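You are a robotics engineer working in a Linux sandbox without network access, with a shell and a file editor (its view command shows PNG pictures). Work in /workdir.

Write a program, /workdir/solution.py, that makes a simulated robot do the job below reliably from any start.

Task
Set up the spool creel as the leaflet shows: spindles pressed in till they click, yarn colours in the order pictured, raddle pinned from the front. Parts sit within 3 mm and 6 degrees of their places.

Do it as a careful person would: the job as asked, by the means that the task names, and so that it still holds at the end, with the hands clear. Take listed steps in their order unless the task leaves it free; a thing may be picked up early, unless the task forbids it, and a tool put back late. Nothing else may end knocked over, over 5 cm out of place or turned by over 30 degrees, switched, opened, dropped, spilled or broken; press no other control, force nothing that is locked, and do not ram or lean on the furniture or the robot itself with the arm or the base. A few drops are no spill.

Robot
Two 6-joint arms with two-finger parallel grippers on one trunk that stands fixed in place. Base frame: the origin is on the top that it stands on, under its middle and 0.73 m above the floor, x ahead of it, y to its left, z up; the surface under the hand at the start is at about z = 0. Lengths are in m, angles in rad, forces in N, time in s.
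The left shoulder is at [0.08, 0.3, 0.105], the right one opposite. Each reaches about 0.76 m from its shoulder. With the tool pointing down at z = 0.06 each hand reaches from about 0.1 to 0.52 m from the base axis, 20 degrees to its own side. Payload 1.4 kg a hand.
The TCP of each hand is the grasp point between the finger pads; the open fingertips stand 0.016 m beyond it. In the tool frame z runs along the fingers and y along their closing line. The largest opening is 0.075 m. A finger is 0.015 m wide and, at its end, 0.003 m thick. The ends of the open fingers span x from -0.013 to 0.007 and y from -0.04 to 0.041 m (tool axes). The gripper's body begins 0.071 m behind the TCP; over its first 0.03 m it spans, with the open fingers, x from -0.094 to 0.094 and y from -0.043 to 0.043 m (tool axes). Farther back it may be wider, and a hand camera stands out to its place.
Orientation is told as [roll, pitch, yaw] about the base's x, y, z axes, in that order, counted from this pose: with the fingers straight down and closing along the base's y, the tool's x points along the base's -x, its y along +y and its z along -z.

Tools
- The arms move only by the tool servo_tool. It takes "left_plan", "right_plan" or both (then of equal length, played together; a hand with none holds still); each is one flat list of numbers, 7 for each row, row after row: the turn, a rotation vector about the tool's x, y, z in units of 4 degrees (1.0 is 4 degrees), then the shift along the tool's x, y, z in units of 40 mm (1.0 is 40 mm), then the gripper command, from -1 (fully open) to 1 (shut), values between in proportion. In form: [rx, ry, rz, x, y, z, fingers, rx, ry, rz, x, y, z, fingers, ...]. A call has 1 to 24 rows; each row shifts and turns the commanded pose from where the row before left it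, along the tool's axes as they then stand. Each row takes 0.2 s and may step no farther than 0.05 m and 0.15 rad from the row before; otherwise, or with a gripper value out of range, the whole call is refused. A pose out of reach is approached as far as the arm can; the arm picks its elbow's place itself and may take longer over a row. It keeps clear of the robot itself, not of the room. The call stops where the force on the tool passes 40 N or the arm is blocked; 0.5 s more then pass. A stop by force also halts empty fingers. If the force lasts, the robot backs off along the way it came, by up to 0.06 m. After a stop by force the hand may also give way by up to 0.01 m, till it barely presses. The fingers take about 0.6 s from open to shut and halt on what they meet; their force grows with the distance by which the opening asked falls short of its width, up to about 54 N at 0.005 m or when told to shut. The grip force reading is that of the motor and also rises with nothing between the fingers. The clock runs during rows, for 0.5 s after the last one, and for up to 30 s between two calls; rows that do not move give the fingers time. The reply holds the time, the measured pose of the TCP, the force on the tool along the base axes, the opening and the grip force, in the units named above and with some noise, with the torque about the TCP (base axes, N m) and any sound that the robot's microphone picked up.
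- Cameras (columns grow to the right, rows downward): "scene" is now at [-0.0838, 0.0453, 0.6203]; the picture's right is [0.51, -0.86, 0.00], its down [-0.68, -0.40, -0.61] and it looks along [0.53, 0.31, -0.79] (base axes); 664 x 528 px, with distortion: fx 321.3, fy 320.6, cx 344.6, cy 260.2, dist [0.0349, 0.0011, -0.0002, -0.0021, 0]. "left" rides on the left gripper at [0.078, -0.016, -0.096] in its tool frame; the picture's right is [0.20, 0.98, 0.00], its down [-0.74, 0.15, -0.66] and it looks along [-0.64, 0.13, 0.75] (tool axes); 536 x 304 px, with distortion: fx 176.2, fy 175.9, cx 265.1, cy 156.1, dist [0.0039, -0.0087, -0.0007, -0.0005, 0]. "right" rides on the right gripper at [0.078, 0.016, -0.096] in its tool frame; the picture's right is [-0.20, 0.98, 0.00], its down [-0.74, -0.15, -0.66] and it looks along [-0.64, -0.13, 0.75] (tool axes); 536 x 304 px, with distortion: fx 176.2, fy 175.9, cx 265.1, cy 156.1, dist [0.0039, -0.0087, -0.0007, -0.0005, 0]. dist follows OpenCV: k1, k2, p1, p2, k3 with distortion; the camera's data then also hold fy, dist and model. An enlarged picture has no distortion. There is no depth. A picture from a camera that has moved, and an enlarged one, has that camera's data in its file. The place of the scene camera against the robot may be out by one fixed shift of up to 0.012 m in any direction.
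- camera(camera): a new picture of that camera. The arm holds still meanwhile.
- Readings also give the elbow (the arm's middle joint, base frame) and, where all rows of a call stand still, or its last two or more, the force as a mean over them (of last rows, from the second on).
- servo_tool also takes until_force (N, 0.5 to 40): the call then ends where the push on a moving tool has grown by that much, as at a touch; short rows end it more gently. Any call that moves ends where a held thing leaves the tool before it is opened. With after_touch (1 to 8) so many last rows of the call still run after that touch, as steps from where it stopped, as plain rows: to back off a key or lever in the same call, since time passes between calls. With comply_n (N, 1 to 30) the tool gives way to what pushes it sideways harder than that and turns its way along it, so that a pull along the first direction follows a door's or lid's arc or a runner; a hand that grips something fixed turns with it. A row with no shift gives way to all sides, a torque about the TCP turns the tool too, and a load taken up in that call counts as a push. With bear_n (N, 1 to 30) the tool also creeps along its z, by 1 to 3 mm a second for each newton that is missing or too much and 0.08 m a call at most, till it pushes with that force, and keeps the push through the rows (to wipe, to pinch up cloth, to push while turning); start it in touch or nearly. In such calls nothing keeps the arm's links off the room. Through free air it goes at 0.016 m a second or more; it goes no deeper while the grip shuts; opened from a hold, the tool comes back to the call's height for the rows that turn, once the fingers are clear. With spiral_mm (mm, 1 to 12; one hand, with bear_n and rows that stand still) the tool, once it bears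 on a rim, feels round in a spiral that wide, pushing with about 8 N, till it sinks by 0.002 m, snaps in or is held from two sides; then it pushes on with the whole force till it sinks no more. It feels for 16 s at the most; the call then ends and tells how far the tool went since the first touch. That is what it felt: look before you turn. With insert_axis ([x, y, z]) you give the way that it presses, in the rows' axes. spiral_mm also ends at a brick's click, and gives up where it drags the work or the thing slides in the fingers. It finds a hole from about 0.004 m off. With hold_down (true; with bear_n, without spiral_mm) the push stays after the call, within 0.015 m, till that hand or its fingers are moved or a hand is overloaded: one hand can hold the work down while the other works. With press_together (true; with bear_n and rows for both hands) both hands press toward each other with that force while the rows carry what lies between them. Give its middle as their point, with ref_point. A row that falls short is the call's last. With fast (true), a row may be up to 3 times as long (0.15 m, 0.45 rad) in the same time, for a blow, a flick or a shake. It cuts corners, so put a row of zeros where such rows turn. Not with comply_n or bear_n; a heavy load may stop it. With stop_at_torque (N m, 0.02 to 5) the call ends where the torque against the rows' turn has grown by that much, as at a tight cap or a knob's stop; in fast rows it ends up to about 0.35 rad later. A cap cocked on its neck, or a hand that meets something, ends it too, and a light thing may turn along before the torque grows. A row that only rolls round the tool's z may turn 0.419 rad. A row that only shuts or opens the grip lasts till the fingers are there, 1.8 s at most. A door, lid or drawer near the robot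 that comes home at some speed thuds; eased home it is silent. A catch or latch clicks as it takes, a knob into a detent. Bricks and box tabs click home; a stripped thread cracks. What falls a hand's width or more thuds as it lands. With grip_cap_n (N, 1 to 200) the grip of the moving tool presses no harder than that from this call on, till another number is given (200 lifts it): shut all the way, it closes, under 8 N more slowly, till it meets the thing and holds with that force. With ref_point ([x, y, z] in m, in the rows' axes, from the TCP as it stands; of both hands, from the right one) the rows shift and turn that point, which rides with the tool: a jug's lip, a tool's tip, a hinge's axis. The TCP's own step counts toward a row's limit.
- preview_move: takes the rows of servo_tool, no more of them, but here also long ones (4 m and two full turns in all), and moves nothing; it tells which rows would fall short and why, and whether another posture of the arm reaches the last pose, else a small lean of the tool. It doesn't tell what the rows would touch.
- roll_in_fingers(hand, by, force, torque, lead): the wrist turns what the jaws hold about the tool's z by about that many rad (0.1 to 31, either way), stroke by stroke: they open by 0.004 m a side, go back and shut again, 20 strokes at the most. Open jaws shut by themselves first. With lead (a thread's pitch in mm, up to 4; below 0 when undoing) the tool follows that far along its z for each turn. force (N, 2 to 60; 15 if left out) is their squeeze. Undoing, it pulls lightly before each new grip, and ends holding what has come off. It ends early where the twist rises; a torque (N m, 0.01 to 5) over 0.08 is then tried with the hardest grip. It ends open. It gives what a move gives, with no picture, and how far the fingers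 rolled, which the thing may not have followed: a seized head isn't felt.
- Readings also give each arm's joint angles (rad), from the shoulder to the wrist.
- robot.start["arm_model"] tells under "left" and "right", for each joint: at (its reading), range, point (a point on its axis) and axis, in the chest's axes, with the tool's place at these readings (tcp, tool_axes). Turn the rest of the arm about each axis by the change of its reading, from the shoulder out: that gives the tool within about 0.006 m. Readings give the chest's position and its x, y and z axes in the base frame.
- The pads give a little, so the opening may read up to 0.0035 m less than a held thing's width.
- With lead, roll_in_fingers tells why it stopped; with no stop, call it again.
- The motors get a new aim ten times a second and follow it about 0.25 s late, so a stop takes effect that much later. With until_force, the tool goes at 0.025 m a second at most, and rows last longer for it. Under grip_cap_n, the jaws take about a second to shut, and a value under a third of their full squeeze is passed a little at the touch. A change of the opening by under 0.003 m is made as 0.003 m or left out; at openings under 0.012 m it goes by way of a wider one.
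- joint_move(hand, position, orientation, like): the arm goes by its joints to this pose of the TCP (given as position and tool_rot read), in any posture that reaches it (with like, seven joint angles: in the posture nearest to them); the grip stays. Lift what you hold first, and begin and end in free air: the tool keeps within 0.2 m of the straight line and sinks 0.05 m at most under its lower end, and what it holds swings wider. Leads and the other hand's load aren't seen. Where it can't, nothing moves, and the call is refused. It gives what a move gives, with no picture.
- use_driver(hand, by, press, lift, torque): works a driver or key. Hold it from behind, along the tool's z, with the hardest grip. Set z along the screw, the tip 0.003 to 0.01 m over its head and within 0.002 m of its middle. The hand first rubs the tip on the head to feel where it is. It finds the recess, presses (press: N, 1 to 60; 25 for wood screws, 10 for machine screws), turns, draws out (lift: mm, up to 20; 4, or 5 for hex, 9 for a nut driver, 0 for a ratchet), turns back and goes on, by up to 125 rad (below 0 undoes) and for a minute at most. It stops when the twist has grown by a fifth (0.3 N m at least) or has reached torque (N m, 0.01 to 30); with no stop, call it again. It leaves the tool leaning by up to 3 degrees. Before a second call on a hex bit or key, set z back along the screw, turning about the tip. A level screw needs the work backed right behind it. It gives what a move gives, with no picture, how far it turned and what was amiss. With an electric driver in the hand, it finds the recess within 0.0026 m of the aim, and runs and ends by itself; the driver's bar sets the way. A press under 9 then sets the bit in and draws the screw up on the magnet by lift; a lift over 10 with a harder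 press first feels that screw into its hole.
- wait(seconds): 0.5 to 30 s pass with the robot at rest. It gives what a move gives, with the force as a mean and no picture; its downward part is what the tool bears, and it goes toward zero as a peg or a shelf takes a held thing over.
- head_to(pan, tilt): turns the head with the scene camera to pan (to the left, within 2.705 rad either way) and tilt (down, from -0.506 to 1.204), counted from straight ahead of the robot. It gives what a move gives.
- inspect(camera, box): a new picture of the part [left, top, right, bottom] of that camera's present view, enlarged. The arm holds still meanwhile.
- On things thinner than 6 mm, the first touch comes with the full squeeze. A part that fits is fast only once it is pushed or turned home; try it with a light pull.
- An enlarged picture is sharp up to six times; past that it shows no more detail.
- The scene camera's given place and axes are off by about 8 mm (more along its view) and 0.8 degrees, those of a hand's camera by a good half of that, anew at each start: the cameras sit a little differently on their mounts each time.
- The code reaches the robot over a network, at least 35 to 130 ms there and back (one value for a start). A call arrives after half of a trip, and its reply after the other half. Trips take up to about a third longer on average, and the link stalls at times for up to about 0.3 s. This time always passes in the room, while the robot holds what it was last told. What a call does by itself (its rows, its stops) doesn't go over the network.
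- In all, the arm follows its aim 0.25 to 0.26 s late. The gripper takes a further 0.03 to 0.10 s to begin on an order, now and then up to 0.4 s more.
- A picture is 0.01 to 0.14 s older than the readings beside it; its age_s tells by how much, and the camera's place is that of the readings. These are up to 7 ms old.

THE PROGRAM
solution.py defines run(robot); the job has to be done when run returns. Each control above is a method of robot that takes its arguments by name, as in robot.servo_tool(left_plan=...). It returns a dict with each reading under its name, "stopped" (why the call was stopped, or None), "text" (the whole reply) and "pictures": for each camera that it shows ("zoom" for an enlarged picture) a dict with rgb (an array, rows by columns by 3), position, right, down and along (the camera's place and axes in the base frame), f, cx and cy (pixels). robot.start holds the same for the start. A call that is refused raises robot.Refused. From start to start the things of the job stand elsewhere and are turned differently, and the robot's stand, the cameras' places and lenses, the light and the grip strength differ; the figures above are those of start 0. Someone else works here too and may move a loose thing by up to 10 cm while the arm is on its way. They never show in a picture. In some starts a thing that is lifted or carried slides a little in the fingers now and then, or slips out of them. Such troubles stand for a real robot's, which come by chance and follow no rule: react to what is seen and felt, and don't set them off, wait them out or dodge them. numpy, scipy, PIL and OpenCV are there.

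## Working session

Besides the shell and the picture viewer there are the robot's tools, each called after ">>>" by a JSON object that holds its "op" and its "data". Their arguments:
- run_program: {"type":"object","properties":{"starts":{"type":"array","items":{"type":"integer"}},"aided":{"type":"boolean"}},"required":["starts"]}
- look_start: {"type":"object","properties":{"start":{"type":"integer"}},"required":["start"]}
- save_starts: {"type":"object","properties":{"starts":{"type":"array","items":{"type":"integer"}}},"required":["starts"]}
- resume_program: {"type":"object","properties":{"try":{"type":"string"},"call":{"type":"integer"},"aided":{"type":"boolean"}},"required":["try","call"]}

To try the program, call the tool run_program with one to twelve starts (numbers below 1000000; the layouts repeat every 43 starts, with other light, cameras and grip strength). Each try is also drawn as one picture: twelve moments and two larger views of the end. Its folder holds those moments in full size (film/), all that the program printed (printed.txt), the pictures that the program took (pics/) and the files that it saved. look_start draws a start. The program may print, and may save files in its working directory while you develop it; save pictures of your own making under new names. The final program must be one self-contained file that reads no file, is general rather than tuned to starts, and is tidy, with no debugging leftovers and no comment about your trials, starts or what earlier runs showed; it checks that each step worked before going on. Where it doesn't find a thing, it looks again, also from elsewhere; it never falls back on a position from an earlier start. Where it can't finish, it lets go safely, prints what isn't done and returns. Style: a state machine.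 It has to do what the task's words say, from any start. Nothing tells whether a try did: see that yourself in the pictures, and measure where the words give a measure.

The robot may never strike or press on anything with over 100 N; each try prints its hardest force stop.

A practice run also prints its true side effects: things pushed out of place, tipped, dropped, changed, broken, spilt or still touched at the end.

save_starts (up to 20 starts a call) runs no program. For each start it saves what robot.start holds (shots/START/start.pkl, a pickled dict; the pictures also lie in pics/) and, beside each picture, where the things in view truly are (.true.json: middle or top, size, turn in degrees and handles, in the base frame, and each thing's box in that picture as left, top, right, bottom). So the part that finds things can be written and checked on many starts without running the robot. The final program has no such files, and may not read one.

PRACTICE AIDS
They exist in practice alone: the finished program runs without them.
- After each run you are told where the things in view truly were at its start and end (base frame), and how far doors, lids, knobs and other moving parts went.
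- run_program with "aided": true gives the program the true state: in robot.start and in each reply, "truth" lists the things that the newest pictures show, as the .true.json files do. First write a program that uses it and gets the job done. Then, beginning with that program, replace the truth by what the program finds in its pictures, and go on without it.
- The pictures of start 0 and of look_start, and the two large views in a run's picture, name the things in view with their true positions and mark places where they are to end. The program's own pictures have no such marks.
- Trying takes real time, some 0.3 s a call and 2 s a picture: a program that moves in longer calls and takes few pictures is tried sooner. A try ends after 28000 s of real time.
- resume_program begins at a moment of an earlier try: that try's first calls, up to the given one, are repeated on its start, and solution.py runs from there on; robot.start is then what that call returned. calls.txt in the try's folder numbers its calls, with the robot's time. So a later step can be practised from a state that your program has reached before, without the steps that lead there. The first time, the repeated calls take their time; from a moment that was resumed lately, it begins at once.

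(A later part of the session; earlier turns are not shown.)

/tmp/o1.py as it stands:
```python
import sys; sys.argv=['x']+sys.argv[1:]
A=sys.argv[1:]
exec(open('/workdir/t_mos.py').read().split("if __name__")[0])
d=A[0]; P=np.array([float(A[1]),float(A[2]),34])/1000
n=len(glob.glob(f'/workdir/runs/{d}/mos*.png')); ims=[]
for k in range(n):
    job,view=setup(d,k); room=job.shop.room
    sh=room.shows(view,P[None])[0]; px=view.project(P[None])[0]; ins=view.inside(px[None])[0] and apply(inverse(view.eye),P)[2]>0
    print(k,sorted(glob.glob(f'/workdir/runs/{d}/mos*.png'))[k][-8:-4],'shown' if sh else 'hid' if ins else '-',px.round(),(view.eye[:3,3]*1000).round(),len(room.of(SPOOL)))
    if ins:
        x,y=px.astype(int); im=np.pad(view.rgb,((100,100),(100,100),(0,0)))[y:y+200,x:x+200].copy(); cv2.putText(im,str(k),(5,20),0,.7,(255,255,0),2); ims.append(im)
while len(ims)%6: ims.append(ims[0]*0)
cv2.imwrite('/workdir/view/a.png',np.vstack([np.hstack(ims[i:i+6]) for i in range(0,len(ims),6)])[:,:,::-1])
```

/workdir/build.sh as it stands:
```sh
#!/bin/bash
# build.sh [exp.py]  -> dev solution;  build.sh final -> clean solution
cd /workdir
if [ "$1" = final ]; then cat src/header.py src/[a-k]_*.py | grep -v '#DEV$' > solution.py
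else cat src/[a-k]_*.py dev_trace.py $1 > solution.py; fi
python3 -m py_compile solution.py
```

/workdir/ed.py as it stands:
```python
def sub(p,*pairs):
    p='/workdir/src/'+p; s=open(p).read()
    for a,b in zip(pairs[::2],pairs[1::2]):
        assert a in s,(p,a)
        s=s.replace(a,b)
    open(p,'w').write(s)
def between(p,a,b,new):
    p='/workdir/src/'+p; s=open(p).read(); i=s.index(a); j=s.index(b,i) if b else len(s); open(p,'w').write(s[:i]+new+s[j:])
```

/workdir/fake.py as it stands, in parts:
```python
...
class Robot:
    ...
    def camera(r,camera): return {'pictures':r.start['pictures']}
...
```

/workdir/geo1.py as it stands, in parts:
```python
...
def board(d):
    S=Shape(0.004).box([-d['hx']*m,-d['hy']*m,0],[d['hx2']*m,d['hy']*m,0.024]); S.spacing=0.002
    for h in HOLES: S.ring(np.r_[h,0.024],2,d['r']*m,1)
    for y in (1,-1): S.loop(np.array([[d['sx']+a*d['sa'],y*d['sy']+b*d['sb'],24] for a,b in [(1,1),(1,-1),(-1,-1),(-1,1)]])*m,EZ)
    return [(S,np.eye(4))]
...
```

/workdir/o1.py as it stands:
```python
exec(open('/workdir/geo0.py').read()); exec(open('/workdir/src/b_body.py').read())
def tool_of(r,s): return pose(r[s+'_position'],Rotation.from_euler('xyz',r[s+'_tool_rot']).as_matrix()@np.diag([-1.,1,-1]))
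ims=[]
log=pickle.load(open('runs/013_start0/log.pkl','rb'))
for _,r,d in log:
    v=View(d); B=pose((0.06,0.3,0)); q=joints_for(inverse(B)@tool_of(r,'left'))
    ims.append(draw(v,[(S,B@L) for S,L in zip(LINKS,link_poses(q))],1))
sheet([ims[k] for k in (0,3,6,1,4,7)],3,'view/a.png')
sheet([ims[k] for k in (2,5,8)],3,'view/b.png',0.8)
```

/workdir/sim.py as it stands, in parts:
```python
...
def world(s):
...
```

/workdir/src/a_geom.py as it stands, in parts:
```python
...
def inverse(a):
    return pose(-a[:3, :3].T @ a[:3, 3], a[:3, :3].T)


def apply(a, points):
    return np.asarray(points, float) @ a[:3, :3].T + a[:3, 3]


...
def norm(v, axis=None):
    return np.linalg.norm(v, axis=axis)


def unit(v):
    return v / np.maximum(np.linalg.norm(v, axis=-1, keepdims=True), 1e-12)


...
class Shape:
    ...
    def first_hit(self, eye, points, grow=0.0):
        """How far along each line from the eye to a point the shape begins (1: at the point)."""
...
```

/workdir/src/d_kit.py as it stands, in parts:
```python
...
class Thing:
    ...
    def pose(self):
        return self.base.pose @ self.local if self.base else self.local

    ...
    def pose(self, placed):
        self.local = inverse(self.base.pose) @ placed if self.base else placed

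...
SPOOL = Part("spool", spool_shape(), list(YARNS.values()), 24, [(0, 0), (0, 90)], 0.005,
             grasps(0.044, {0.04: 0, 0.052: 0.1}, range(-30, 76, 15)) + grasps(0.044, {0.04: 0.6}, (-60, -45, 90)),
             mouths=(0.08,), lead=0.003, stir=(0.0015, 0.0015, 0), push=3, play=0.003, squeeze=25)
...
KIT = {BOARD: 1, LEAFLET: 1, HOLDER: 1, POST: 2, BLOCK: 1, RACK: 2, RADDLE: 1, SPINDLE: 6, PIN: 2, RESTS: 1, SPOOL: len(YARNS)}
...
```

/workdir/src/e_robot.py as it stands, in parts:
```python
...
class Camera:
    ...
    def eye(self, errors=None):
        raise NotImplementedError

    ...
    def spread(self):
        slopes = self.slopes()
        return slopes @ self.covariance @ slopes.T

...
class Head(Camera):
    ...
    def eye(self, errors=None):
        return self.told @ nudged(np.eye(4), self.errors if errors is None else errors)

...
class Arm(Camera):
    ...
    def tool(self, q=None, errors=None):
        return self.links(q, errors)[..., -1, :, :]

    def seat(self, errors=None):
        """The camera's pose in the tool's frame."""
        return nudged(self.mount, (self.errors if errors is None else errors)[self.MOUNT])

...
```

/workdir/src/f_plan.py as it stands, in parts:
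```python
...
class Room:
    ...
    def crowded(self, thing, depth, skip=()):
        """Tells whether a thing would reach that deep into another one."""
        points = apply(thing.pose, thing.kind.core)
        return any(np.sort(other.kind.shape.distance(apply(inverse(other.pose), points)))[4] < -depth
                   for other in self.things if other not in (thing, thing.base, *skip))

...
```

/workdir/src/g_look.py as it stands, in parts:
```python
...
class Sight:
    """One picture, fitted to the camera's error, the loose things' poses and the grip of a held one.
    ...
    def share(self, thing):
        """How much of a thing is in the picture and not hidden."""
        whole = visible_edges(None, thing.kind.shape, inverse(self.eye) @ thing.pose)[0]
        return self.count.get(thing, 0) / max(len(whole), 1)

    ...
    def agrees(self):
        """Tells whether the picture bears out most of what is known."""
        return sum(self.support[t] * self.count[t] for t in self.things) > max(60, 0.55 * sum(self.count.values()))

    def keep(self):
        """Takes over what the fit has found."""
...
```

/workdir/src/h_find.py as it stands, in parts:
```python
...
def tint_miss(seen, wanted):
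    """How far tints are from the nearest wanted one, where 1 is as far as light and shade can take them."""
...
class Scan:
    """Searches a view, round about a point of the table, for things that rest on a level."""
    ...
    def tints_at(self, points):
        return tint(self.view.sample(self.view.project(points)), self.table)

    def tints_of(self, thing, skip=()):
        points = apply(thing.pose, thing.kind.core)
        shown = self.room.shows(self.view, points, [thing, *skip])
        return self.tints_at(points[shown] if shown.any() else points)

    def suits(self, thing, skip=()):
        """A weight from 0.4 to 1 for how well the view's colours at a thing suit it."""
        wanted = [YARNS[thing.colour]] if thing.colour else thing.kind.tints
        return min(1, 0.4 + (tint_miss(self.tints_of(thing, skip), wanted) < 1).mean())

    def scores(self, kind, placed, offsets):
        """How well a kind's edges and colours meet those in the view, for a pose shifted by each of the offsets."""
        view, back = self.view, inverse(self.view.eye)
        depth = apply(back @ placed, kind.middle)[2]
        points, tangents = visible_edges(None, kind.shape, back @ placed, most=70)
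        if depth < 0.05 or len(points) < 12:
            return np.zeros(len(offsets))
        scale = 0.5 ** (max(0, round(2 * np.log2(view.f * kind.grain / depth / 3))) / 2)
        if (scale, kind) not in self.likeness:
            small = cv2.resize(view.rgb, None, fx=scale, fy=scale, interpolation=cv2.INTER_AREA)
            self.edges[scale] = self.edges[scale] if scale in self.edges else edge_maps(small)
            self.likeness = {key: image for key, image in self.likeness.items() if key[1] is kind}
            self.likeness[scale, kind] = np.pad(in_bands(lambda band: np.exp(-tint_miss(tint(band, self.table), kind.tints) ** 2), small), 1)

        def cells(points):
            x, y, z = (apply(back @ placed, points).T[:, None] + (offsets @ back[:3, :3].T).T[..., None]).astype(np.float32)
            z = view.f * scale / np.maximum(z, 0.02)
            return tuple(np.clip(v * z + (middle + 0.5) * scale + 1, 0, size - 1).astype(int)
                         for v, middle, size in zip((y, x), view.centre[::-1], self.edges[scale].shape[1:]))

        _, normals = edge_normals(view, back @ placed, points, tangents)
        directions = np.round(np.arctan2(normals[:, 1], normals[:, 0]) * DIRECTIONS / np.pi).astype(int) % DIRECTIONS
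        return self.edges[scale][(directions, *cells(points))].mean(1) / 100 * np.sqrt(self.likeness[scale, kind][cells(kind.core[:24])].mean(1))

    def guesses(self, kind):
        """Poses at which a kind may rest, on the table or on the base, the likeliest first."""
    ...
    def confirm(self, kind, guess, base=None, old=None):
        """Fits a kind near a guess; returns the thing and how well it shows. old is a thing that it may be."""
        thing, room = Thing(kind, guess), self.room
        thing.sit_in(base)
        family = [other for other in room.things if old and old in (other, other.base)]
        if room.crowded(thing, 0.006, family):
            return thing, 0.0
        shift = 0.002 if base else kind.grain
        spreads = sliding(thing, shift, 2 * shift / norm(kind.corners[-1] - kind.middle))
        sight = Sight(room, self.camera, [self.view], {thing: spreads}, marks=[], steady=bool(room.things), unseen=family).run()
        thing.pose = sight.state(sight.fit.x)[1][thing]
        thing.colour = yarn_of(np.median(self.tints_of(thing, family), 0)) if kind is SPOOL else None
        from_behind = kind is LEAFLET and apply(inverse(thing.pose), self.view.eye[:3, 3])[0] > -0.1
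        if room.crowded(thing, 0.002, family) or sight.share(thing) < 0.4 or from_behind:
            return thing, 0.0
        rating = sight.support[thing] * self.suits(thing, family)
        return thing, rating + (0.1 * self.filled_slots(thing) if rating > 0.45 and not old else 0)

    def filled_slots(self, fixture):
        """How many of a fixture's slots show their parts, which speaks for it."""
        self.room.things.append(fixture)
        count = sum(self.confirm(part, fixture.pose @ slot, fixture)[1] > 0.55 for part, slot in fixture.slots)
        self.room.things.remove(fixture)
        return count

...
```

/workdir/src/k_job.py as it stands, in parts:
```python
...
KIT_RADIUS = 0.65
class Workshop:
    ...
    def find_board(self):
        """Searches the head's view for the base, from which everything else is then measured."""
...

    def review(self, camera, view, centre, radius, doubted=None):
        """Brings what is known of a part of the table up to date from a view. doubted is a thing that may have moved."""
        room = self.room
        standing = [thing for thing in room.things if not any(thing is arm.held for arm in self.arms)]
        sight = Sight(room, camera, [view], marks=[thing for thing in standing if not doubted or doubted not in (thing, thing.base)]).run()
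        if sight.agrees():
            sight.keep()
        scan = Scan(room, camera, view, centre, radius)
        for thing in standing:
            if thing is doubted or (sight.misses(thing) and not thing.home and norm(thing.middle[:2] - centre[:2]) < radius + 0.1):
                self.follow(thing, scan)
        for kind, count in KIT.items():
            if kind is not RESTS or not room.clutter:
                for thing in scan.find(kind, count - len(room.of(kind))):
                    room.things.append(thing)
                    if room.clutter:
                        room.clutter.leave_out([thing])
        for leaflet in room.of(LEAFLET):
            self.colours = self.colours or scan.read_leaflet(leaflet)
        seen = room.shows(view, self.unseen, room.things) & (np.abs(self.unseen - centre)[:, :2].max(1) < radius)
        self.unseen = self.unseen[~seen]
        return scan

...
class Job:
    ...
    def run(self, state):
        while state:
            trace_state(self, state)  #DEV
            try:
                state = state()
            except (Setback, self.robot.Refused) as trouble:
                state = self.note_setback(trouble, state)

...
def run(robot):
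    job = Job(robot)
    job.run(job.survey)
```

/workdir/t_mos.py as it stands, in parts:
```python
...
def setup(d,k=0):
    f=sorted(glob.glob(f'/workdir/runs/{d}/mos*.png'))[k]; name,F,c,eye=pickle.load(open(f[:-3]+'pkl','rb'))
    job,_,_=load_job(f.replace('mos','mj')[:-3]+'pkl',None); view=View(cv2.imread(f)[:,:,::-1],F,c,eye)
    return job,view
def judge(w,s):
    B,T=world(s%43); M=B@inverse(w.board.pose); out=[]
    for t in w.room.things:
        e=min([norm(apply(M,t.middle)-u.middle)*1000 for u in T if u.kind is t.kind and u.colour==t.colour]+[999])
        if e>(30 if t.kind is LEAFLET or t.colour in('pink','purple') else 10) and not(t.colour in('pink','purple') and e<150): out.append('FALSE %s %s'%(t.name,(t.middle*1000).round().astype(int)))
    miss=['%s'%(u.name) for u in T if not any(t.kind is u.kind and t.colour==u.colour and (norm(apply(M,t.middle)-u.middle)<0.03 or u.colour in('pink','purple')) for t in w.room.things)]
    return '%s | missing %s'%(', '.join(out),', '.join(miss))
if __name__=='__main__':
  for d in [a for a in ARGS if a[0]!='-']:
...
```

```bash
cd /workdir; sed -n 1,215p src/e_robot.py
```

```text
# ----------------------------------------------------------------------------------------------
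# The robot: cameras and arms that learn how far they truly lie from their readings
# ----------------------------------------------------------------------------------------------

class Setback(Exception):
    """A step did not work out; the job looks again and tries anew."""


class Lost(Setback):
    """A thing is not where it was thought to be."""

    def __init__(self, thing):
        super().__init__(f"the {thing.name} is not where it was")
        self.thing = thing


class Camera:
    """A camera whose true pose hangs on a vector of errors, kept by a Kalman filter."""

    def __init__(self, robot, name, spreads):
        self.robot, self.name, self.held = robot, name, None
        self.errors = np.zeros(len(spreads))
        self.covariance = self.first_covariance = np.diag(np.square(spreads))
        picture = robot.start["pictures"][name]
        self.f, self.centre = picture["f"], np.array([picture["cx"], picture["cy"]])
        self.size = np.array(picture["rgb"].shape[1::-1])

    def eye(self, errors=None):
        raise NotImplementedError

    def slopes(self):
        here = self.eye()
        return np.array([gap(here, self.eye(self.errors + 1e-6 * e)) / 1e-6 for e in np.eye(len(self.errors))]).T

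    def spread(self):
        slopes = self.slopes()
        return slopes @ self.covariance @ slopes.T

    def learn(self, step, covariance, slopes=None):
        """Takes in that the camera lies a step from where it was thought, known to that covariance."""
        slopes = self.slopes() if slopes is None else slopes
        before = slopes @ self.covariance @ slopes.T
        gain = self.covariance @ slopes.T @ np.linalg.inv(before)
        self.errors = self.errors + gain @ step
        self.covariance = self.covariance - gain @ (before - covariance) @ gain.T

    def pixels(self, points):
        local = apply(inverse(self.eye()), points)
        return local[:, :2] / np.maximum(local[:, 2:], 0.02) * self.f + self.centre

    def picture(self, low=None, high=None):
        """An enlarged picture of the pixels from low to high, or of the whole view."""
        low, high = (np.zeros(2), self.size) if low is None else np.clip([low, high], 0, self.size)
        half = self.size / 2 * np.clip(np.max((high - low) / self.size), 1 / 6, 1)
        middle = np.clip((low + high) / 2, half, self.size - half)
        box = [int(round(v)) for v in (*(middle - half), *(middle + half))]
        picture = self.robot.inspect(camera=self.name, box=box)["pictures"]["zoom"]
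        return View(picture["rgb"], picture["f"], (picture["cx"], picture["cy"]), self.eye())

    def mosaic(self, count):
        """The whole view, put together from count by count enlarged pictures of matched brightness."""
        whole = self.picture()
        rgb = cv2.resize(whole.rgb, None, fx=count, fy=count)
        f, centre = whole.f * count, (whole.centre + 0.5) * count - 0.5
        for corner in np.array(list(itertools.product(range(count), repeat=2))):
            tile = self.picture(corner * self.size / count - 4, (corner + 1) * self.size / count + 4)
            onto = np.c_[np.eye(2) * f / tile.f, centre - tile.centre * f / tile.f]
            piece = cv2.warpAffine(tile.rgb, onto, rgb.shape[1::-1], borderMode=cv2.BORDER_REPLICATE)
            covered = cv2.warpAffine(np.ones(tile.rgb.shape[:2], np.uint8), onto, rgb.shape[1::-1], flags=cv2.INTER_NEAREST) > 0
            rgb[covered] = np.minimum(piece[covered] * (rgb[covered].mean(0) / piece[covered].mean(0)), 255)
        return View(rgb, f, centre, self.eye())

    def picture_of(self, points, border=0.05):
        pixels = self.pixels(points)
        return self.picture(pixels.min(0) - border * self.f, pixels.max(0) + border * self.f)


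class Head(Camera):
    def __init__(self, robot):
        super().__init__(robot, "scene", [0.008] * 3 + [0.8 * DEG] * 3)
        self.told = camera_pose(robot.start["pictures"]["scene"])
        self.pan, self.tilt = robot.start["head pan, tilt"]

    def eye(self, errors=None):
        return self.told @ nudged(np.eye(4), self.errors if errors is None else errors)

    def turn_to(self, pan, tilt):
        self.robot.head_to(pan=float(pan), tilt=float(tilt))
        self.told = camera_pose(self.robot.camera(camera="scene")["pictures"]["scene"])
        self.covariance = self.covariance + np.diag([0.006 ** 2] * 3 + [0.005 ** 2] * 3) * abs(pan - self.pan)
        self.pan, self.tilt = pan, tilt


class Arm(Camera):
    """An arm with its hand camera. Joint angles q are as read; poses are the true ones."""

    BASE, OFFSET, GAIN, SAG, PLAY, MOUNT = (slice(k, k + 6) for k in range(0, 36, 6))
    PLAY_SPREAD = np.array([0.004, 0.003, 0.003, 0.004, 0.005, 0.005])
    USUAL = np.array([0, 0.3, 0, 1.0, 0, 0])
    STICKING = np.array([0.0013, 0.0035, 0.0028, 0.011, 0.007, 0.009])
    STIFFNESS = np.array([200, 400, 400, 22, 14, 11])

    def __init__(self, robot, side):
        super().__init__(robot, side, np.r_[0.011, 0.011, 0.003, 0.003, 0.003, 0.01, [0.04] * 6, [0.015] * 6,
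                                            1e-6, 0.02, 0.02, 0.02, 0.01, 1e-6, self.PLAY_SPREAD, [0.004] * 3, [0.007] * 3])
        sign = 1 if side == "left" else -1
        self.stand, self.parked = pose((0.06, 0.3 * sign, 0)), np.array([2.3 * sign, 0.4, -0.45, 1.45, 0, 0])
        self.q = self.grip = None
        self.clicked = self.calibrated = False
        self.trouble = collections.Counter()
        self.take(robot.start)
        self.aim, self.asked = self.q, min(self.opening, WIDEST)
        self.mount = inverse(self.stand @ self.read) @ camera_pose(robot.start["pictures"][side])
        self.balls = hand_balls(self.mount[:3, 3])

    def take(self, reply):
        """Keeps a reply's readings. The play in each joint is the less known the farther it has turned."""
        rotation = Rotation.from_euler("xyz", reply[self.name + "_tool_rot"]).as_matrix() @ DOWN
        self.read = inverse(self.stand) @ pose(reply[self.name + "_position"], rotation)
        self.opening, self.force = reply[self.name + "_opening"], np.array(reply[self.name + "_contact_force"])
        before, self.q = self.q, joints_for(self.read)
        if before is not None:
            kept = np.ones(len(self.errors))
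            kept[self.PLAY] = np.exp(-np.abs(self.q - before) / 0.3 - 0.02)
            self.errors = self.errors * kept
            self.covariance = self.covariance * np.outer(kept, kept)
            self.covariance[self.PLAY, self.PLAY] += np.diag((1 - kept[self.PLAY] ** 2) * self.PLAY_SPREAD ** 2)

    @property
    def is_parked(self):
        return np.abs(self.q - self.parked).max() < 0.1

    @property
    def load(self):
        return self.held and (self.held.kind, self.grip)

    def bend(self, q, errors):
        """How far the joints truly are from the readings q."""
        pitches = np.cumsum(q[..., 1:4], -1)
        levers = np.stack([0.9 * np.sin(pitches[..., 0]), 0.6 * np.cos(pitches[..., 1] - 0.2), 0.2 * np.cos(pitches[..., 2])], -1)
        load = np.zeros(q.shape)
        load[..., 1:4] = np.cumsum(levers[..., ::-1], -1)[..., ::-1]
        load[..., 4] = np.sin(q[..., 4])
        return errors[self.OFFSET] + errors[self.PLAY] + errors[self.GAIN] * (q - self.USUAL) + errors[self.SAG] * load

    def links(self, q=None, errors=None):
        q, errors = self.q if q is None else q, self.errors if errors is None else errors
        return nudged(self.stand, errors[self.BASE]) @ link_poses(q + self.bend(q, errors))

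    def tool(self, q=None, errors=None):
        return self.links(q, errors)[..., -1, :, :]

    def seat(self, errors=None):
        """The camera's pose in the tool's frame."""
        return nudged(self.mount, (self.errors if errors is None else errors)[self.MOUNT])

    def eye(self, errors=None):
        return self.tool(errors=errors) @ self.seat(errors)

    def joints(self, tools):
        """The readings at which the tool truly has these poses."""
        true = joints_for(inverse(nudged(self.stand, self.errors[self.BASE])) @ tools)
        q = true
        for _ in range(3):
            q = true - self.bend(q, self.errors)
        return q

    def fit_fingers(self, view):
        """Finds how the camera sits on the hand from the fingers in its picture."""
        edges, seat = finger_edges(self.opening), self.seat()
        fit = Fit(lambda x: [(view, edges, inverse(nudged(seat, x)), ())], self.covariance[self.MOUNT, self.MOUNT]).run(30, 40)
        if fit.support[0] > 0.7:
            self.learn(fit.x, fit.covariance, np.eye(len(self.errors))[self.MOUNT])
        return fit.support[0] > 0.7

    def play(self, path, opening=None, free=True, **options):
        """Aims the joints along a path and returns the reply. free tells that the hand touches nothing."""
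        self.asked = self.asked if opening is None else float(np.clip(opening, 0, WIDEST))
        if joint_room(np.array(path)).min() < -0.04:
            raise Setback("the hand can't reach that far")
        for first in range(0, len(path), 24):
            rows, last = [], tool_pose(self.aim)
            for aim in tool_pose(path[first:first + 24]):
                step = inverse(last) @ aim
                spin = turn_vector(step[:3, :3])
                scale = min(1, 0.149 / max(norm(spin), 1e-9), 0.0495 / max(norm(step[:3, 3]), 1e-9))
                rows += [*(scale * spin / (4 * DEG)), *(scale * step[:3, 3] / 0.04), 1 - 2 * self.asked / WIDEST]
                last = last @ pose(scale * step[:3, 3], turn(scale * spin))
            reply = self.robot.servo_tool(**{self.name + "_plan": [float(v) for v in rows]}, **options)
            self.take(reply)
            self.clicked |= "snap" in reply["text"] or "click" in reply["text"]
            self.aim = self.q if reply["stopped"] else joints_for(last)
            trace_call(self, path, options, reply)  #DEV
            if reply["stopped"]:
                break
        if free:
            self.aim = (self.aim + self.q + np.clip(self.aim - self.q, -self.STICKING, self.STICKING)) / 2
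        else:
            self.covariance[self.PLAY, self.PLAY] += np.diag(self.PLAY_SPREAD ** 2)
        if self.held:
            self.held.pose = self.tool() @ self.grip
        return reply

    def led(self, path):
        """The aims at which the sticking joints follow a path."""
        leads, lead = [], np.clip(self.aim - self.q, -self.STICKING, self.STICKING)
        for move in np.diff(np.vstack([self.q, path]), axis=0):
            lead = lead + (np.sign(move) * self.STICKING - lead) * np.tanh(np.abs(move) / self.STICKING)
            leads.append(lead)
        return path + np.array(leads)

    def sweep(self, *goals, opening=None):
        """Moves through free air, straight in the joints and easing into each goal."""
```

```bash
cd /workdir; cp -r src src_bak5; cat > /tmp/e1.py <<'E'
from ed import *
sub('h_find.py','''    def scores(self, kind, placed, offsets):''','''    def stands_out(self, thing, skip=()):
        """The share of a thing's surroundings in the view that is of another colour than itself."""
        shape = thing.kind.shape
        points = np.random.default_rng(0).uniform(shape.low - 0.012, shape.high + 0.012, (400, 3))
        beside = apply(thing.pose, points[np.isinf(shape.first_hit(apply(inverse(thing.pose), self.view.eye[:3, 3]), points, 0.004))])
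        return (tint_miss(self.tints_at(beside), [np.median(self.tints_of(thing, skip), 0)]) > 0.8).mean()

    def scores(self, kind, placed, offsets):''',
'''        if room.crowded(thing, 0.002, family) or sight.share(thing) < 0.4 or from_behind:
            return thing, 0.0
        rating = sight.support[thing] * self.suits(thing, family)
''','''        twin = thing.colour and any(other.colour == thing.colour for other in room.things if other is not old)
        if room.crowded(thing, 0.002, family) or sight.share(thing) < 0.4 or from_behind or twin:
            return thing, 0.0
        rating = sight.support[thing] * self.suits(thing, family)
        if kind is SPOOL:
            rating += self.stands_out(thing, family) - (0.83 if thing.pose[2, 2] > 0.9 else 0.97)
''')
E
PYTHONPATH=. python3 /tmp/e1.py; ./build.sh >/dev/null; cat > /tmp/o5.py <<'E'
import sys; A=sys.argv[1:]
exec(open('/workdir/t_mos.py').read().split("if __name__")[0])
for d in A:
  fs=sorted(glob.glob(f'/workdir/runs/{d}/mos*.png'))
  for k in range(1,min(len(fs),10)):
    job,view=setup(d,k); w=job.shop; room=w.room
    cam=min(w.arms+[w.head],key=lambda a: norm(a.eye()[:3,3]-view.eye[:3,3]))
    if cam is w.head: continue
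    marks=[t for t in room.things if not any(t is a.held for a in w.arms)]
    def rep(sg): return '%s n%d s%.2f x%s'%('OK ' if sg.agrees() else 'no ',sum(sg.count.values()),sum(sg.support[t]*sg.count[t] for t in sg.things)/max(1,sum(sg.count.values())),(sg.fit.x*np.r_[[1000]*3,[57.3]*3]).round(1)) if sg.fit else 'nothing'
    sg=Sight(room,cam,[view],marks=marks).run()
    if sg.agrees(): continue
    print(d,k,cam.name,cam.q.round(1),rep(sg),np.sqrt(np.diag(cam.spread())).round(4))
    cam.covariance=cam.covariance+0.1*cam.first_covariance
    sg=Sight(room,cam,[view],marks=marks).run(); print('      ',rep(sg))
E
python3 /tmp/o5.py 050_start1 050_start39 050_start57 050_start36 050_start6 050_start41 050_start17 046_start98 047_start126 048_start8
```

```text
050_start1 1 left [ 1.2 -0.4  0.5  1.   0.2 -0.3] no  n798 s0.45 x[ 6.2 -6.9 -0.5 -0.2 -0.9 -0.6] [0.   0.01 0.   0.01 0.01 0.02]
       OK  n790 s0.74 x[ 7.8 -3.6 -3.1 -1.4 -0.4 -0.6]
050_start6 1 left [ 1.2 -0.3  0.4  1.   0.1 -0.2] no  n381 s0.22 x[ 3.2 -0.1  0.4 -0.2 -0.4 -1.3] [0.   0.01 0.   0.01 0.01 0.02]
       no  n444 s0.53 x[11.5 -7.7 -0.4 -1.  -0.2 -1.4]
050_start6 3 left [ 1.   0.3 -0.2  1.   0.  -0.1] no  n11 s0.95 x[-2.7  4.4  1.8  0.6 -0.2  0.4] [0.   0.   0.   0.01 0.01 0.01]
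       no  n11 s0.96 x[-2.6  3.8  2.4  0.7 -0.2  0.5]
046_start98 1 left [ 1.3 -0.1  0.2  0.9  0.1 -0.2] no  n635 s0.36 x[11.  -3.  -2.2 -0.8  0.4 -1.3] [0.   0.01 0.   0.01 0.01 0.02]
       OK  n646 s0.75 x[ 9.7 -7.3 -0.8 -1.1 -0.5 -0.8]
046_start98 3 left [ 1.4  0.3 -0.3  1.   0.1 -0.1] no  n226 s0.41 x[ 3.6 -2.6 -0.2 -0.5 -0.5 -0.6] [0.   0.   0.   0.01 0.01 0.01]
       no  n226 s0.42 x[ 3.7 -3.5 -0.3 -0.3 -0.5 -0.4]
047_start126 4 right [ 0.1 -0.6  0.5  1.2 -0.2  0.4] nothing [0.   0.   0.   0.01 0.01 0.01]
       nothing
047_start126 5 right [ 0.1 -0.6  0.5  1.2 -0.2  0.4] nothing [0.   0.   0.   0.01 0.01 0.01]
       nothing
047_start126 6 right [-0.  -0.3  0.2  1.3 -0.1  0.3] nothing [0.   0.   0.   0.01 0.01 0.01]
       nothing
```

```bash
cd /workdir; cat > /tmp/e1.py <<'E'
from ed import *
sub('k_job.py','''        sight = Sight(room, camera, [view], marks=[thing for thing in standing if not doubted or doubted not in (thing, thing.base)]).run()
        if sight.agrees():
            sight.keep()
        scan =''','''        sight = self.take_bearings(camera, view, [thing for thing in standing if not doubted or doubted not in (thing, thing.base)])
        scan =''',
'''    def review(self, camera, view,''','''    def take_bearings(self, camera, view, marks):
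        """Sets a camera right by the known things in its view, allowing for more error if they don't show at first."""
        known = camera.covariance
        for doubt in (0, 0.1, 0.3):
            camera.covariance = known + doubt * camera.first_covariance
            sight = Sight(self.room, camera, [view], marks=marks).run()
            if sight.agrees() and (not doubt or sum(sight.count.values()) > 200):
                sight.keep()
                return sight
        camera.covariance = known
        return Sight(self.room, camera, [view], marks=marks).run()

    def review(self, camera, view,''')
E
PYTHONPATH=. python3 /tmp/e1.py; ./build.sh >/dev/null; cat > /tmp/o6.py <<'E'
import sys; A=sys.argv[1:]
exec(open('/workdir/t_mos.py').read().split("if __name__")[0])
for d in A:
  fs=sorted(glob.glob(f'/workdir/runs/{d}/mos*.png')); s=int(d.split('start')[1])
  job,view=setup(d,0); w=job.shop; w.head.mosaic=lambda n: view; w.find_board(); print(d,'head',judge(w,s),flush=True)
  for k in range(1,min(len(fs),4)):
    job,view=setup(d,k); w=job.shop; room=w.room
    cam=min(w.arms+[w.head],key=lambda a: norm(a.eye()[:3,3]-view.eye[:3,3]))
    if cam is w.head or job.steps: continue
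    ahead=cam.seat()[:3,3]+0.3*unit(np.array([-0.4,-0.3*np.sign(cam.seat()[1,3]),1])); c=apply(cam.tool(),ahead)
    w.review(cam,view,c,0.2); print('  ',k,cam.name,(c*1000).round(),judge(w,s),flush=True)
E
python3 /tmp/o6.py 050_start1 050_start39 050_start57 > /tmp/a.log & python3 /tmp/o6.py  050_start6 046_start98 050_start41; wait; cat /tmp/a.log
```

```text
050_start6 head FALSE green spool [140 600  22] | missing raddle rests
   1 left [ 81. 675.  29.] FALSE green spool [117 601  34] | missing raddle rests
   2 left [ 229. -348.   34.] FALSE green spool [117 601  34] | missing raddle rests
   3 left [261. 790.  29.] FALSE green spool [117 601  34] | missing raddle rests
046_start98 head  | missing 
   1 left [ 76. 723.  29.] FALSE spindle rack [415 295   9], FALSE spindle [437 185   9], FALSE spindle [443 338   9], FALSE spindle [446 419   9] | missing spindle rack, raddle rests, spindle, spindle, spindle, raddle
050_start41 head  | missing raddle rests
   1 left [ 65. 599.  29.]  | missing raddle rests
   2 right [ 334. -332.   31.]  | missing raddle rests
050_start1 head  | missing orange spool, green spool
   1 left [ 78. 640.  28.]  | missing 
   2 right [ 291. -258.   30.]  | missing orange spool, cream spool, green spool
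050_start39 head  | missing orange spool, green spool, post
   1 left [129. 695.  28.]  | missing orange spool, post
   2 right [ 340. -202.   30.] FALSE post [365 -97  15] | missing orange spool, post
   3 left [ 69. 848.  29.] FALSE post [370 -94  15], FALSE cream spool [397 -10  22] | missing orange spool, post
050_start57 head  | missing spindle rack, spindle, spindle, spindle
   1 left [ 82. 564.  31.]  | missing spindle rack, spindle, spindle, spindle
   2 left [142. 864.  32.]  | missing spindle rack, spindle, spindle, spindle
   3 right [ 351. -218.   30.]  | missing spindle rack, spindle, spindle, spindle
```

```bash
cd /workdir; grep -E "SETBACK|CHOOSE|FOUND (spindle|post)|found\? (spindle|post)" runs/050_start57/out.txt | cut -c1-150 | head -60
```

```text
[18 21s] FOUND post holder 0.98 [257.  95.   9.] yaw 0  
[18 21s]    found? post 0.10 [253.  66.  45.] yaw 1  in post holder
[18 21s] FOUND post 0.88 [324. 106.  43.] yaw 35  
[18 21s] FOUND post 0.87 [327.  17.  43.] yaw 147  
[18 21s] FOUND spindle rack 1.15 [447.  52.   9.] yaw 0  
[18 21s] FOUND spindle rack 0.63 [496. 352.   9.] yaw -180  
[18 21s] FOUND spindle 0.88 [447.  53.  57.] yaw 0  in spindle rack
[18 21s] FOUND spindle 0.88 [448. -18.  57.] yaw 0  in spindle rack
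[18 21s] FOUND spindle 0.85 [448. 123.  57.] yaw 0  in spindle rack
[18 21s] FOUND spindle 0.68 [466. 298.   9.] yaw -96 lying 
[32 73s]    found? spindle 0.00 [447. 122.  57.] yaw 0  in spindle rack
[32 73s]    found? spindle 0.52 [-34. 584.   9.] yaw 85 lying 
[38 79s]    found? spindle rack 0.41 [ 224. 1026.    9.] yaw 90  
[38 79s]    found? spindle 0.00 [447. 122.  57.] yaw 0  in spindle rack
[38 79s] FOUND spindle 0.63 [  79. 1028.    9.] yaw -14 lying 
[56 115s]    found? spindle rack 0.49 [488. -20.   9.] yaw 124  
[56 115s]    found? spindle 0.00 [447. 122.  57.] yaw 0  in spindle rack
[56 115s] FOUND spindle 0.69 [523.  -9.   9.] yaw 32 lying 
[56 115s] FOUND spindle 0.67 [488. -42.   9.] yaw 34 lying 
[63 125s]    found? spindle rack 0.49 [294.  60.   9.] yaw 180  
[63 125s]    found? spindle 0.00 [447. 122.  57.] yaw 0  in spindle rack
[63 125s] FOUND spindle 0.80 [409. 168.   9.] yaw -125 lying 
[63 125s] FOUND spindle 0.74 [505. 147.   9.] yaw 90 lying 
[63 125s] FOUND spindle 0.64 [501. 114.   9.] yaw -105 lying 
[63 125s] CHOOSE spindle 1 left tilt 15 w8 at [ 0.  0. 58.] cost 1.6 
[71 154s] SETBACK reach the spindle is not where it was
[77 158s]    found? spindle rack 0.61 [565.  16.   9.] yaw 64  
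[77 158s]    found? spindle 0.00 [447. 123.  57.] yaw 0  in spindle rack
[77 158s] FOUND spindle 0.71 [497. 135.   9.] yaw -116 lying 
[77 158s] FOUND spindle 0.65 [538.   4.   9.] yaw 152 lying 
[77 158s] CHOOSE spindle 3 left tilt 15 w8 at [ 0.  0. 58.] cost 1.2 
[112 198s] CHOOSE spindle 5 left tilt 15 w8 at [ 0.  0. 58.] cost 1.2 
[157 247s] CHOOSE spindle 2 left tilt 30 w8 at [ 0.  0. 58.] cost 1.3 
[193 287s] SETBACK free_part no grasp gets a part to the spindle 4
[193 287s] SETBACK free_part no grasp gets a part to the spindle 6
[193 287s] SETBACK free_part no grasp gets a part to the spindle 1
[193 287s] SETBACK free_part no grasp gets a part to the spindle 4
[193 287s] SETBACK free_part no grasp gets a part to the spindle 6
[193 287s] SETBACK free_part no grasp gets a part to the spindle 1
[193 287s] SETBACK free_part no grasp gets a part to the spindle 4
[193 287s] SETBACK free_part no grasp gets a part to the spindle 6
[193 287s] SETBACK free_part no grasp gets a part to the spindle 1
[193 287s] SETBACK free_part no grasp gets a part to the spindle 4
[193 287s] SETBACK free_part no grasp gets a part to the spindle 6
[193 287s] SETBACK free_part no grasp gets a part to the spindle 1
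[193 287s] SETBACK free_part no grasp gets a part to the spindle 4
[193 287s] SETBACK free_part no grasp gets a part to the spindle 6
[193 287s] SETBACK free_part no grasp gets a part to the spindle 1
[193 287s] SETBACK free_part no grasp gets a part to the spindle 4
[193 287s] SETBACK free_part no grasp gets a part to the spindle 6
[193 287s] SETBACK free_part no grasp gets a part to the spindle 1
[193 287s] SETBACK free_part no grasp gets a part to the spindle 4
[193 287s] SETBACK free_part no grasp gets a part to the spindle 6
[193 287s] SETBACK free_part no grasp gets a part to the spindle 1
[193 287s] SETBACK free_part no grasp gets a part to the spindle 4
[193 287s] SETBACK free_part no grasp gets a part to the spindle 6
[193 287s] SETBACK free_part no grasp gets a part to the spindle 1
```

View /workdir/runs/050_start57/mos0018.png

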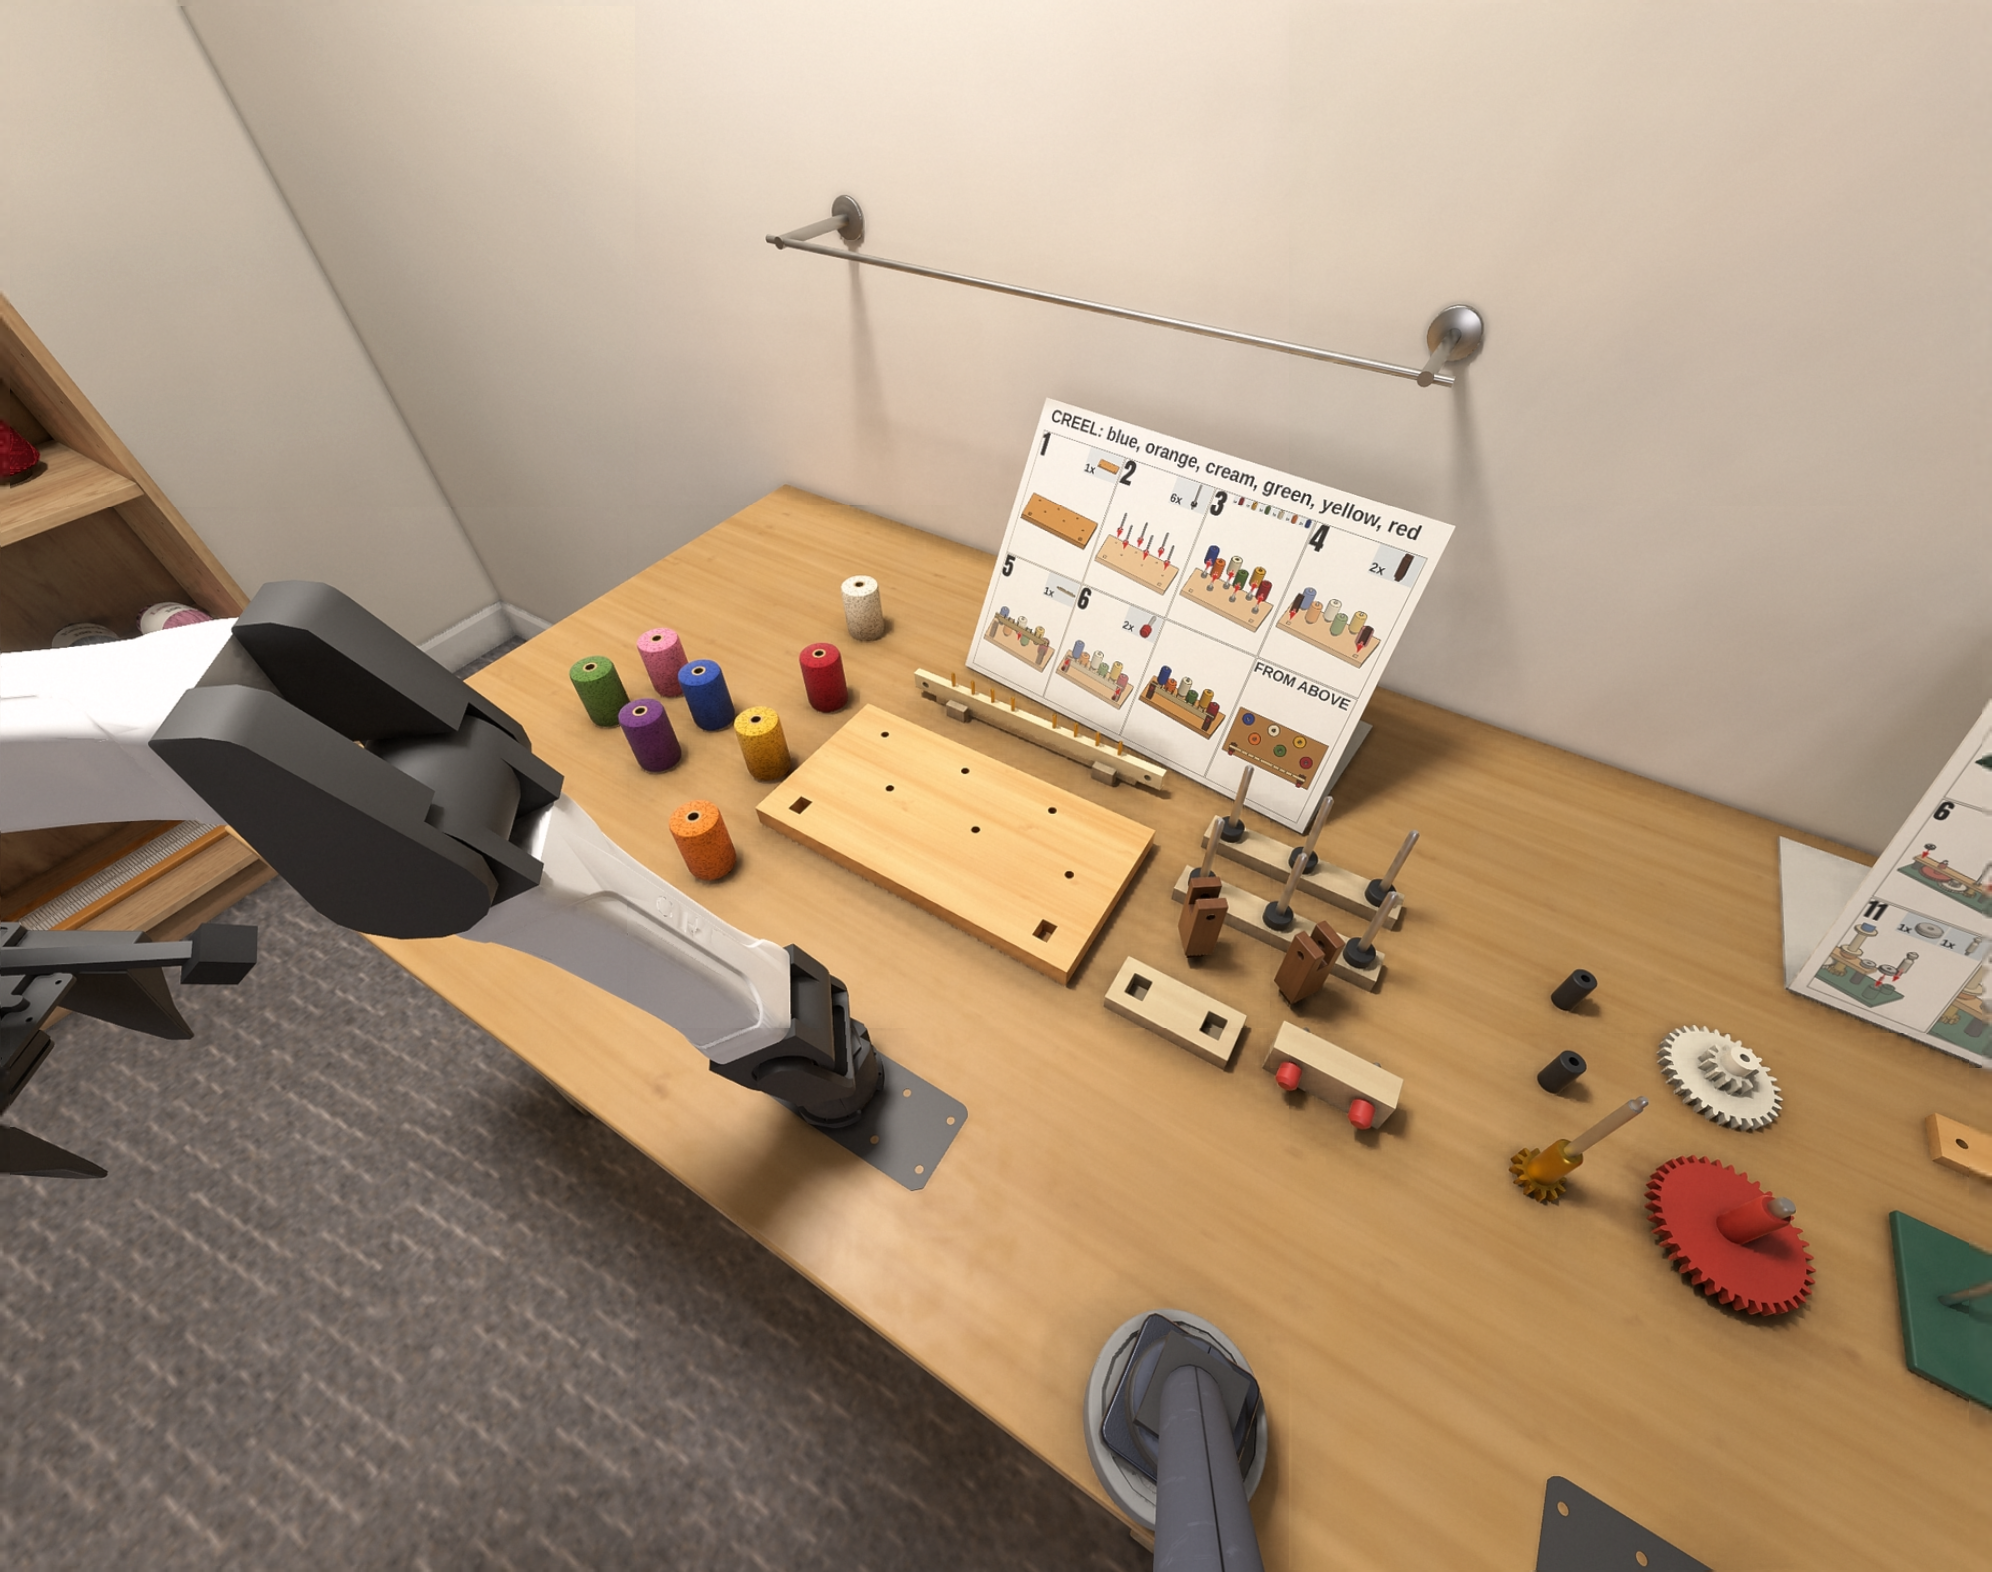

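```bash
cd /workdir; cat > /tmp/o7.py <<'E'
import sys; A=sys.argv[1:]
exec(open('/workdir/t_mos.py').read().split("if __name__")[0])
d=A[0]; s=int(d.split('start')[1]); kind=globals()[A[1]]
job,view=setup(d,0); w=job.shop; w.head.mosaic=lambda n: view; w.find_board(); room=w.room
B,T=world(s%43); M=w.board.pose@inverse(B)
scan=Scan(room,w.head,view,w.board.middle,KIT_RADIUS)
keep=list(room.things); room.things[:]=[t for t in keep if list(KIT).index(t.kind)<list(KIT).index(kind)]
G=scan.guesses(kind); print(len(G))
for g in G[:40]: print((apply(g,kind.middle)*1000).round()[:2],round(np.degrees(np.arctan2(g[1,0],g[0,0]))),'%.2f'%scan.scores(kind,g,np.zeros((1,3)))[0],end='; ')
print()
for u in T:
    if u.kind is kind:
        p=M@u.pose; t,r=scan.confirm(kind,p); print('true',(apply(p,kind.middle)*1000).round(),'score %.2f'%scan.scores(kind,p,np.zeros((1,3)))[0],'rating %.2f'%r,'suits %.2f'%scan.suits(t),scan.filled_slots(t))
E
python3 /tmp/o7.py 050_start57 RACK; python3 /tmp/o1.py 050_start39 103 492 | head -12
```

```text
40
[447.  53.] 0 0.37; [447.  43.] 0 0.33; [492. 298.] 0 0.30; [-23. 173.] 0 0.29; [497. 373.] 176 0.28; [492. 298.] 172 0.28; [492. 348.] 176 0.28; [497. 388.] 176 0.27; [757. 588.] 111 0.27; [-23. 113.] 0 0.27; [-23. 163.] 0 0.27; [747. 583.] 111 0.26; [457.  68.] 172 0.25; [-23. 128.] 176 0.24; [497. 223.] 4 0.24; [-23. 398.] 0 0.25; [-23. 408.] 0 0.25; [-23. 428.] 0 0.24; [517. 363.] 19 0.23; [492. 273.] 172 0.23; [487. 338.] 169 0.23; [522. 363.] 15 0.22; [497. 323.] 4 0.23; [492. 273.] 0 0.23; [-23. 213.] 4 0.23; [507. 228.] 8 0.22; [482. 223.] 172 0.22; [487. 248.] 172 0.22; [447. 143.] 4 0.19; [-23. 223.] 4 0.21; [382.  53.] 165 0.21; [447.  98.] 0 0.19; [757.  43.] 88 0.10; [522.  48.] 100 0.21; [252. 153.] 176 0.20; [382.  43.] 165 0.20; [252.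  33.] 0 0.20; [772.  43.] 88 0.09; [257. 158.] 4 0.18; [452. 148.] 92 0.20; 
true [377.  53.   9.] score 0.25 rating 1.01 suits 0.81 3
true [447.  53.   9.] score 0.36 rating 1.14 suits 1.00 3
0 0018 hid [590. 925.] [-77.  42. 626.] 0
1 0032 - [ 814. -187.] [170. 459. 208.] 6
2 0047 shown [987. 237.] [ 112. -285.  207.] 7
3 0055 - [ 25188. -59057.] [146. 619. 207.] 8
4 0105 - [ 97824. -69502.] [168.  82. 208.] 7
5 0161 - [ 97681. -58750.] [163. 144. 208.] 7
6 0212 - [ 97400. -56652.] [162. 157. 208.] 7
7 0221 - [ 97584. -55997.] [163. 157. 208.] 7
8 0267 - [ 97691. -56660.] [161. 157. 209.] 7
9 0638 hid [592. 916.] [-76.  42. 622.] 8
10 0647 hid [529. 343.] [ -19. -247.  207.] 8
11 0655 shown [914. 216.] [158. -75. 209.] 8
```

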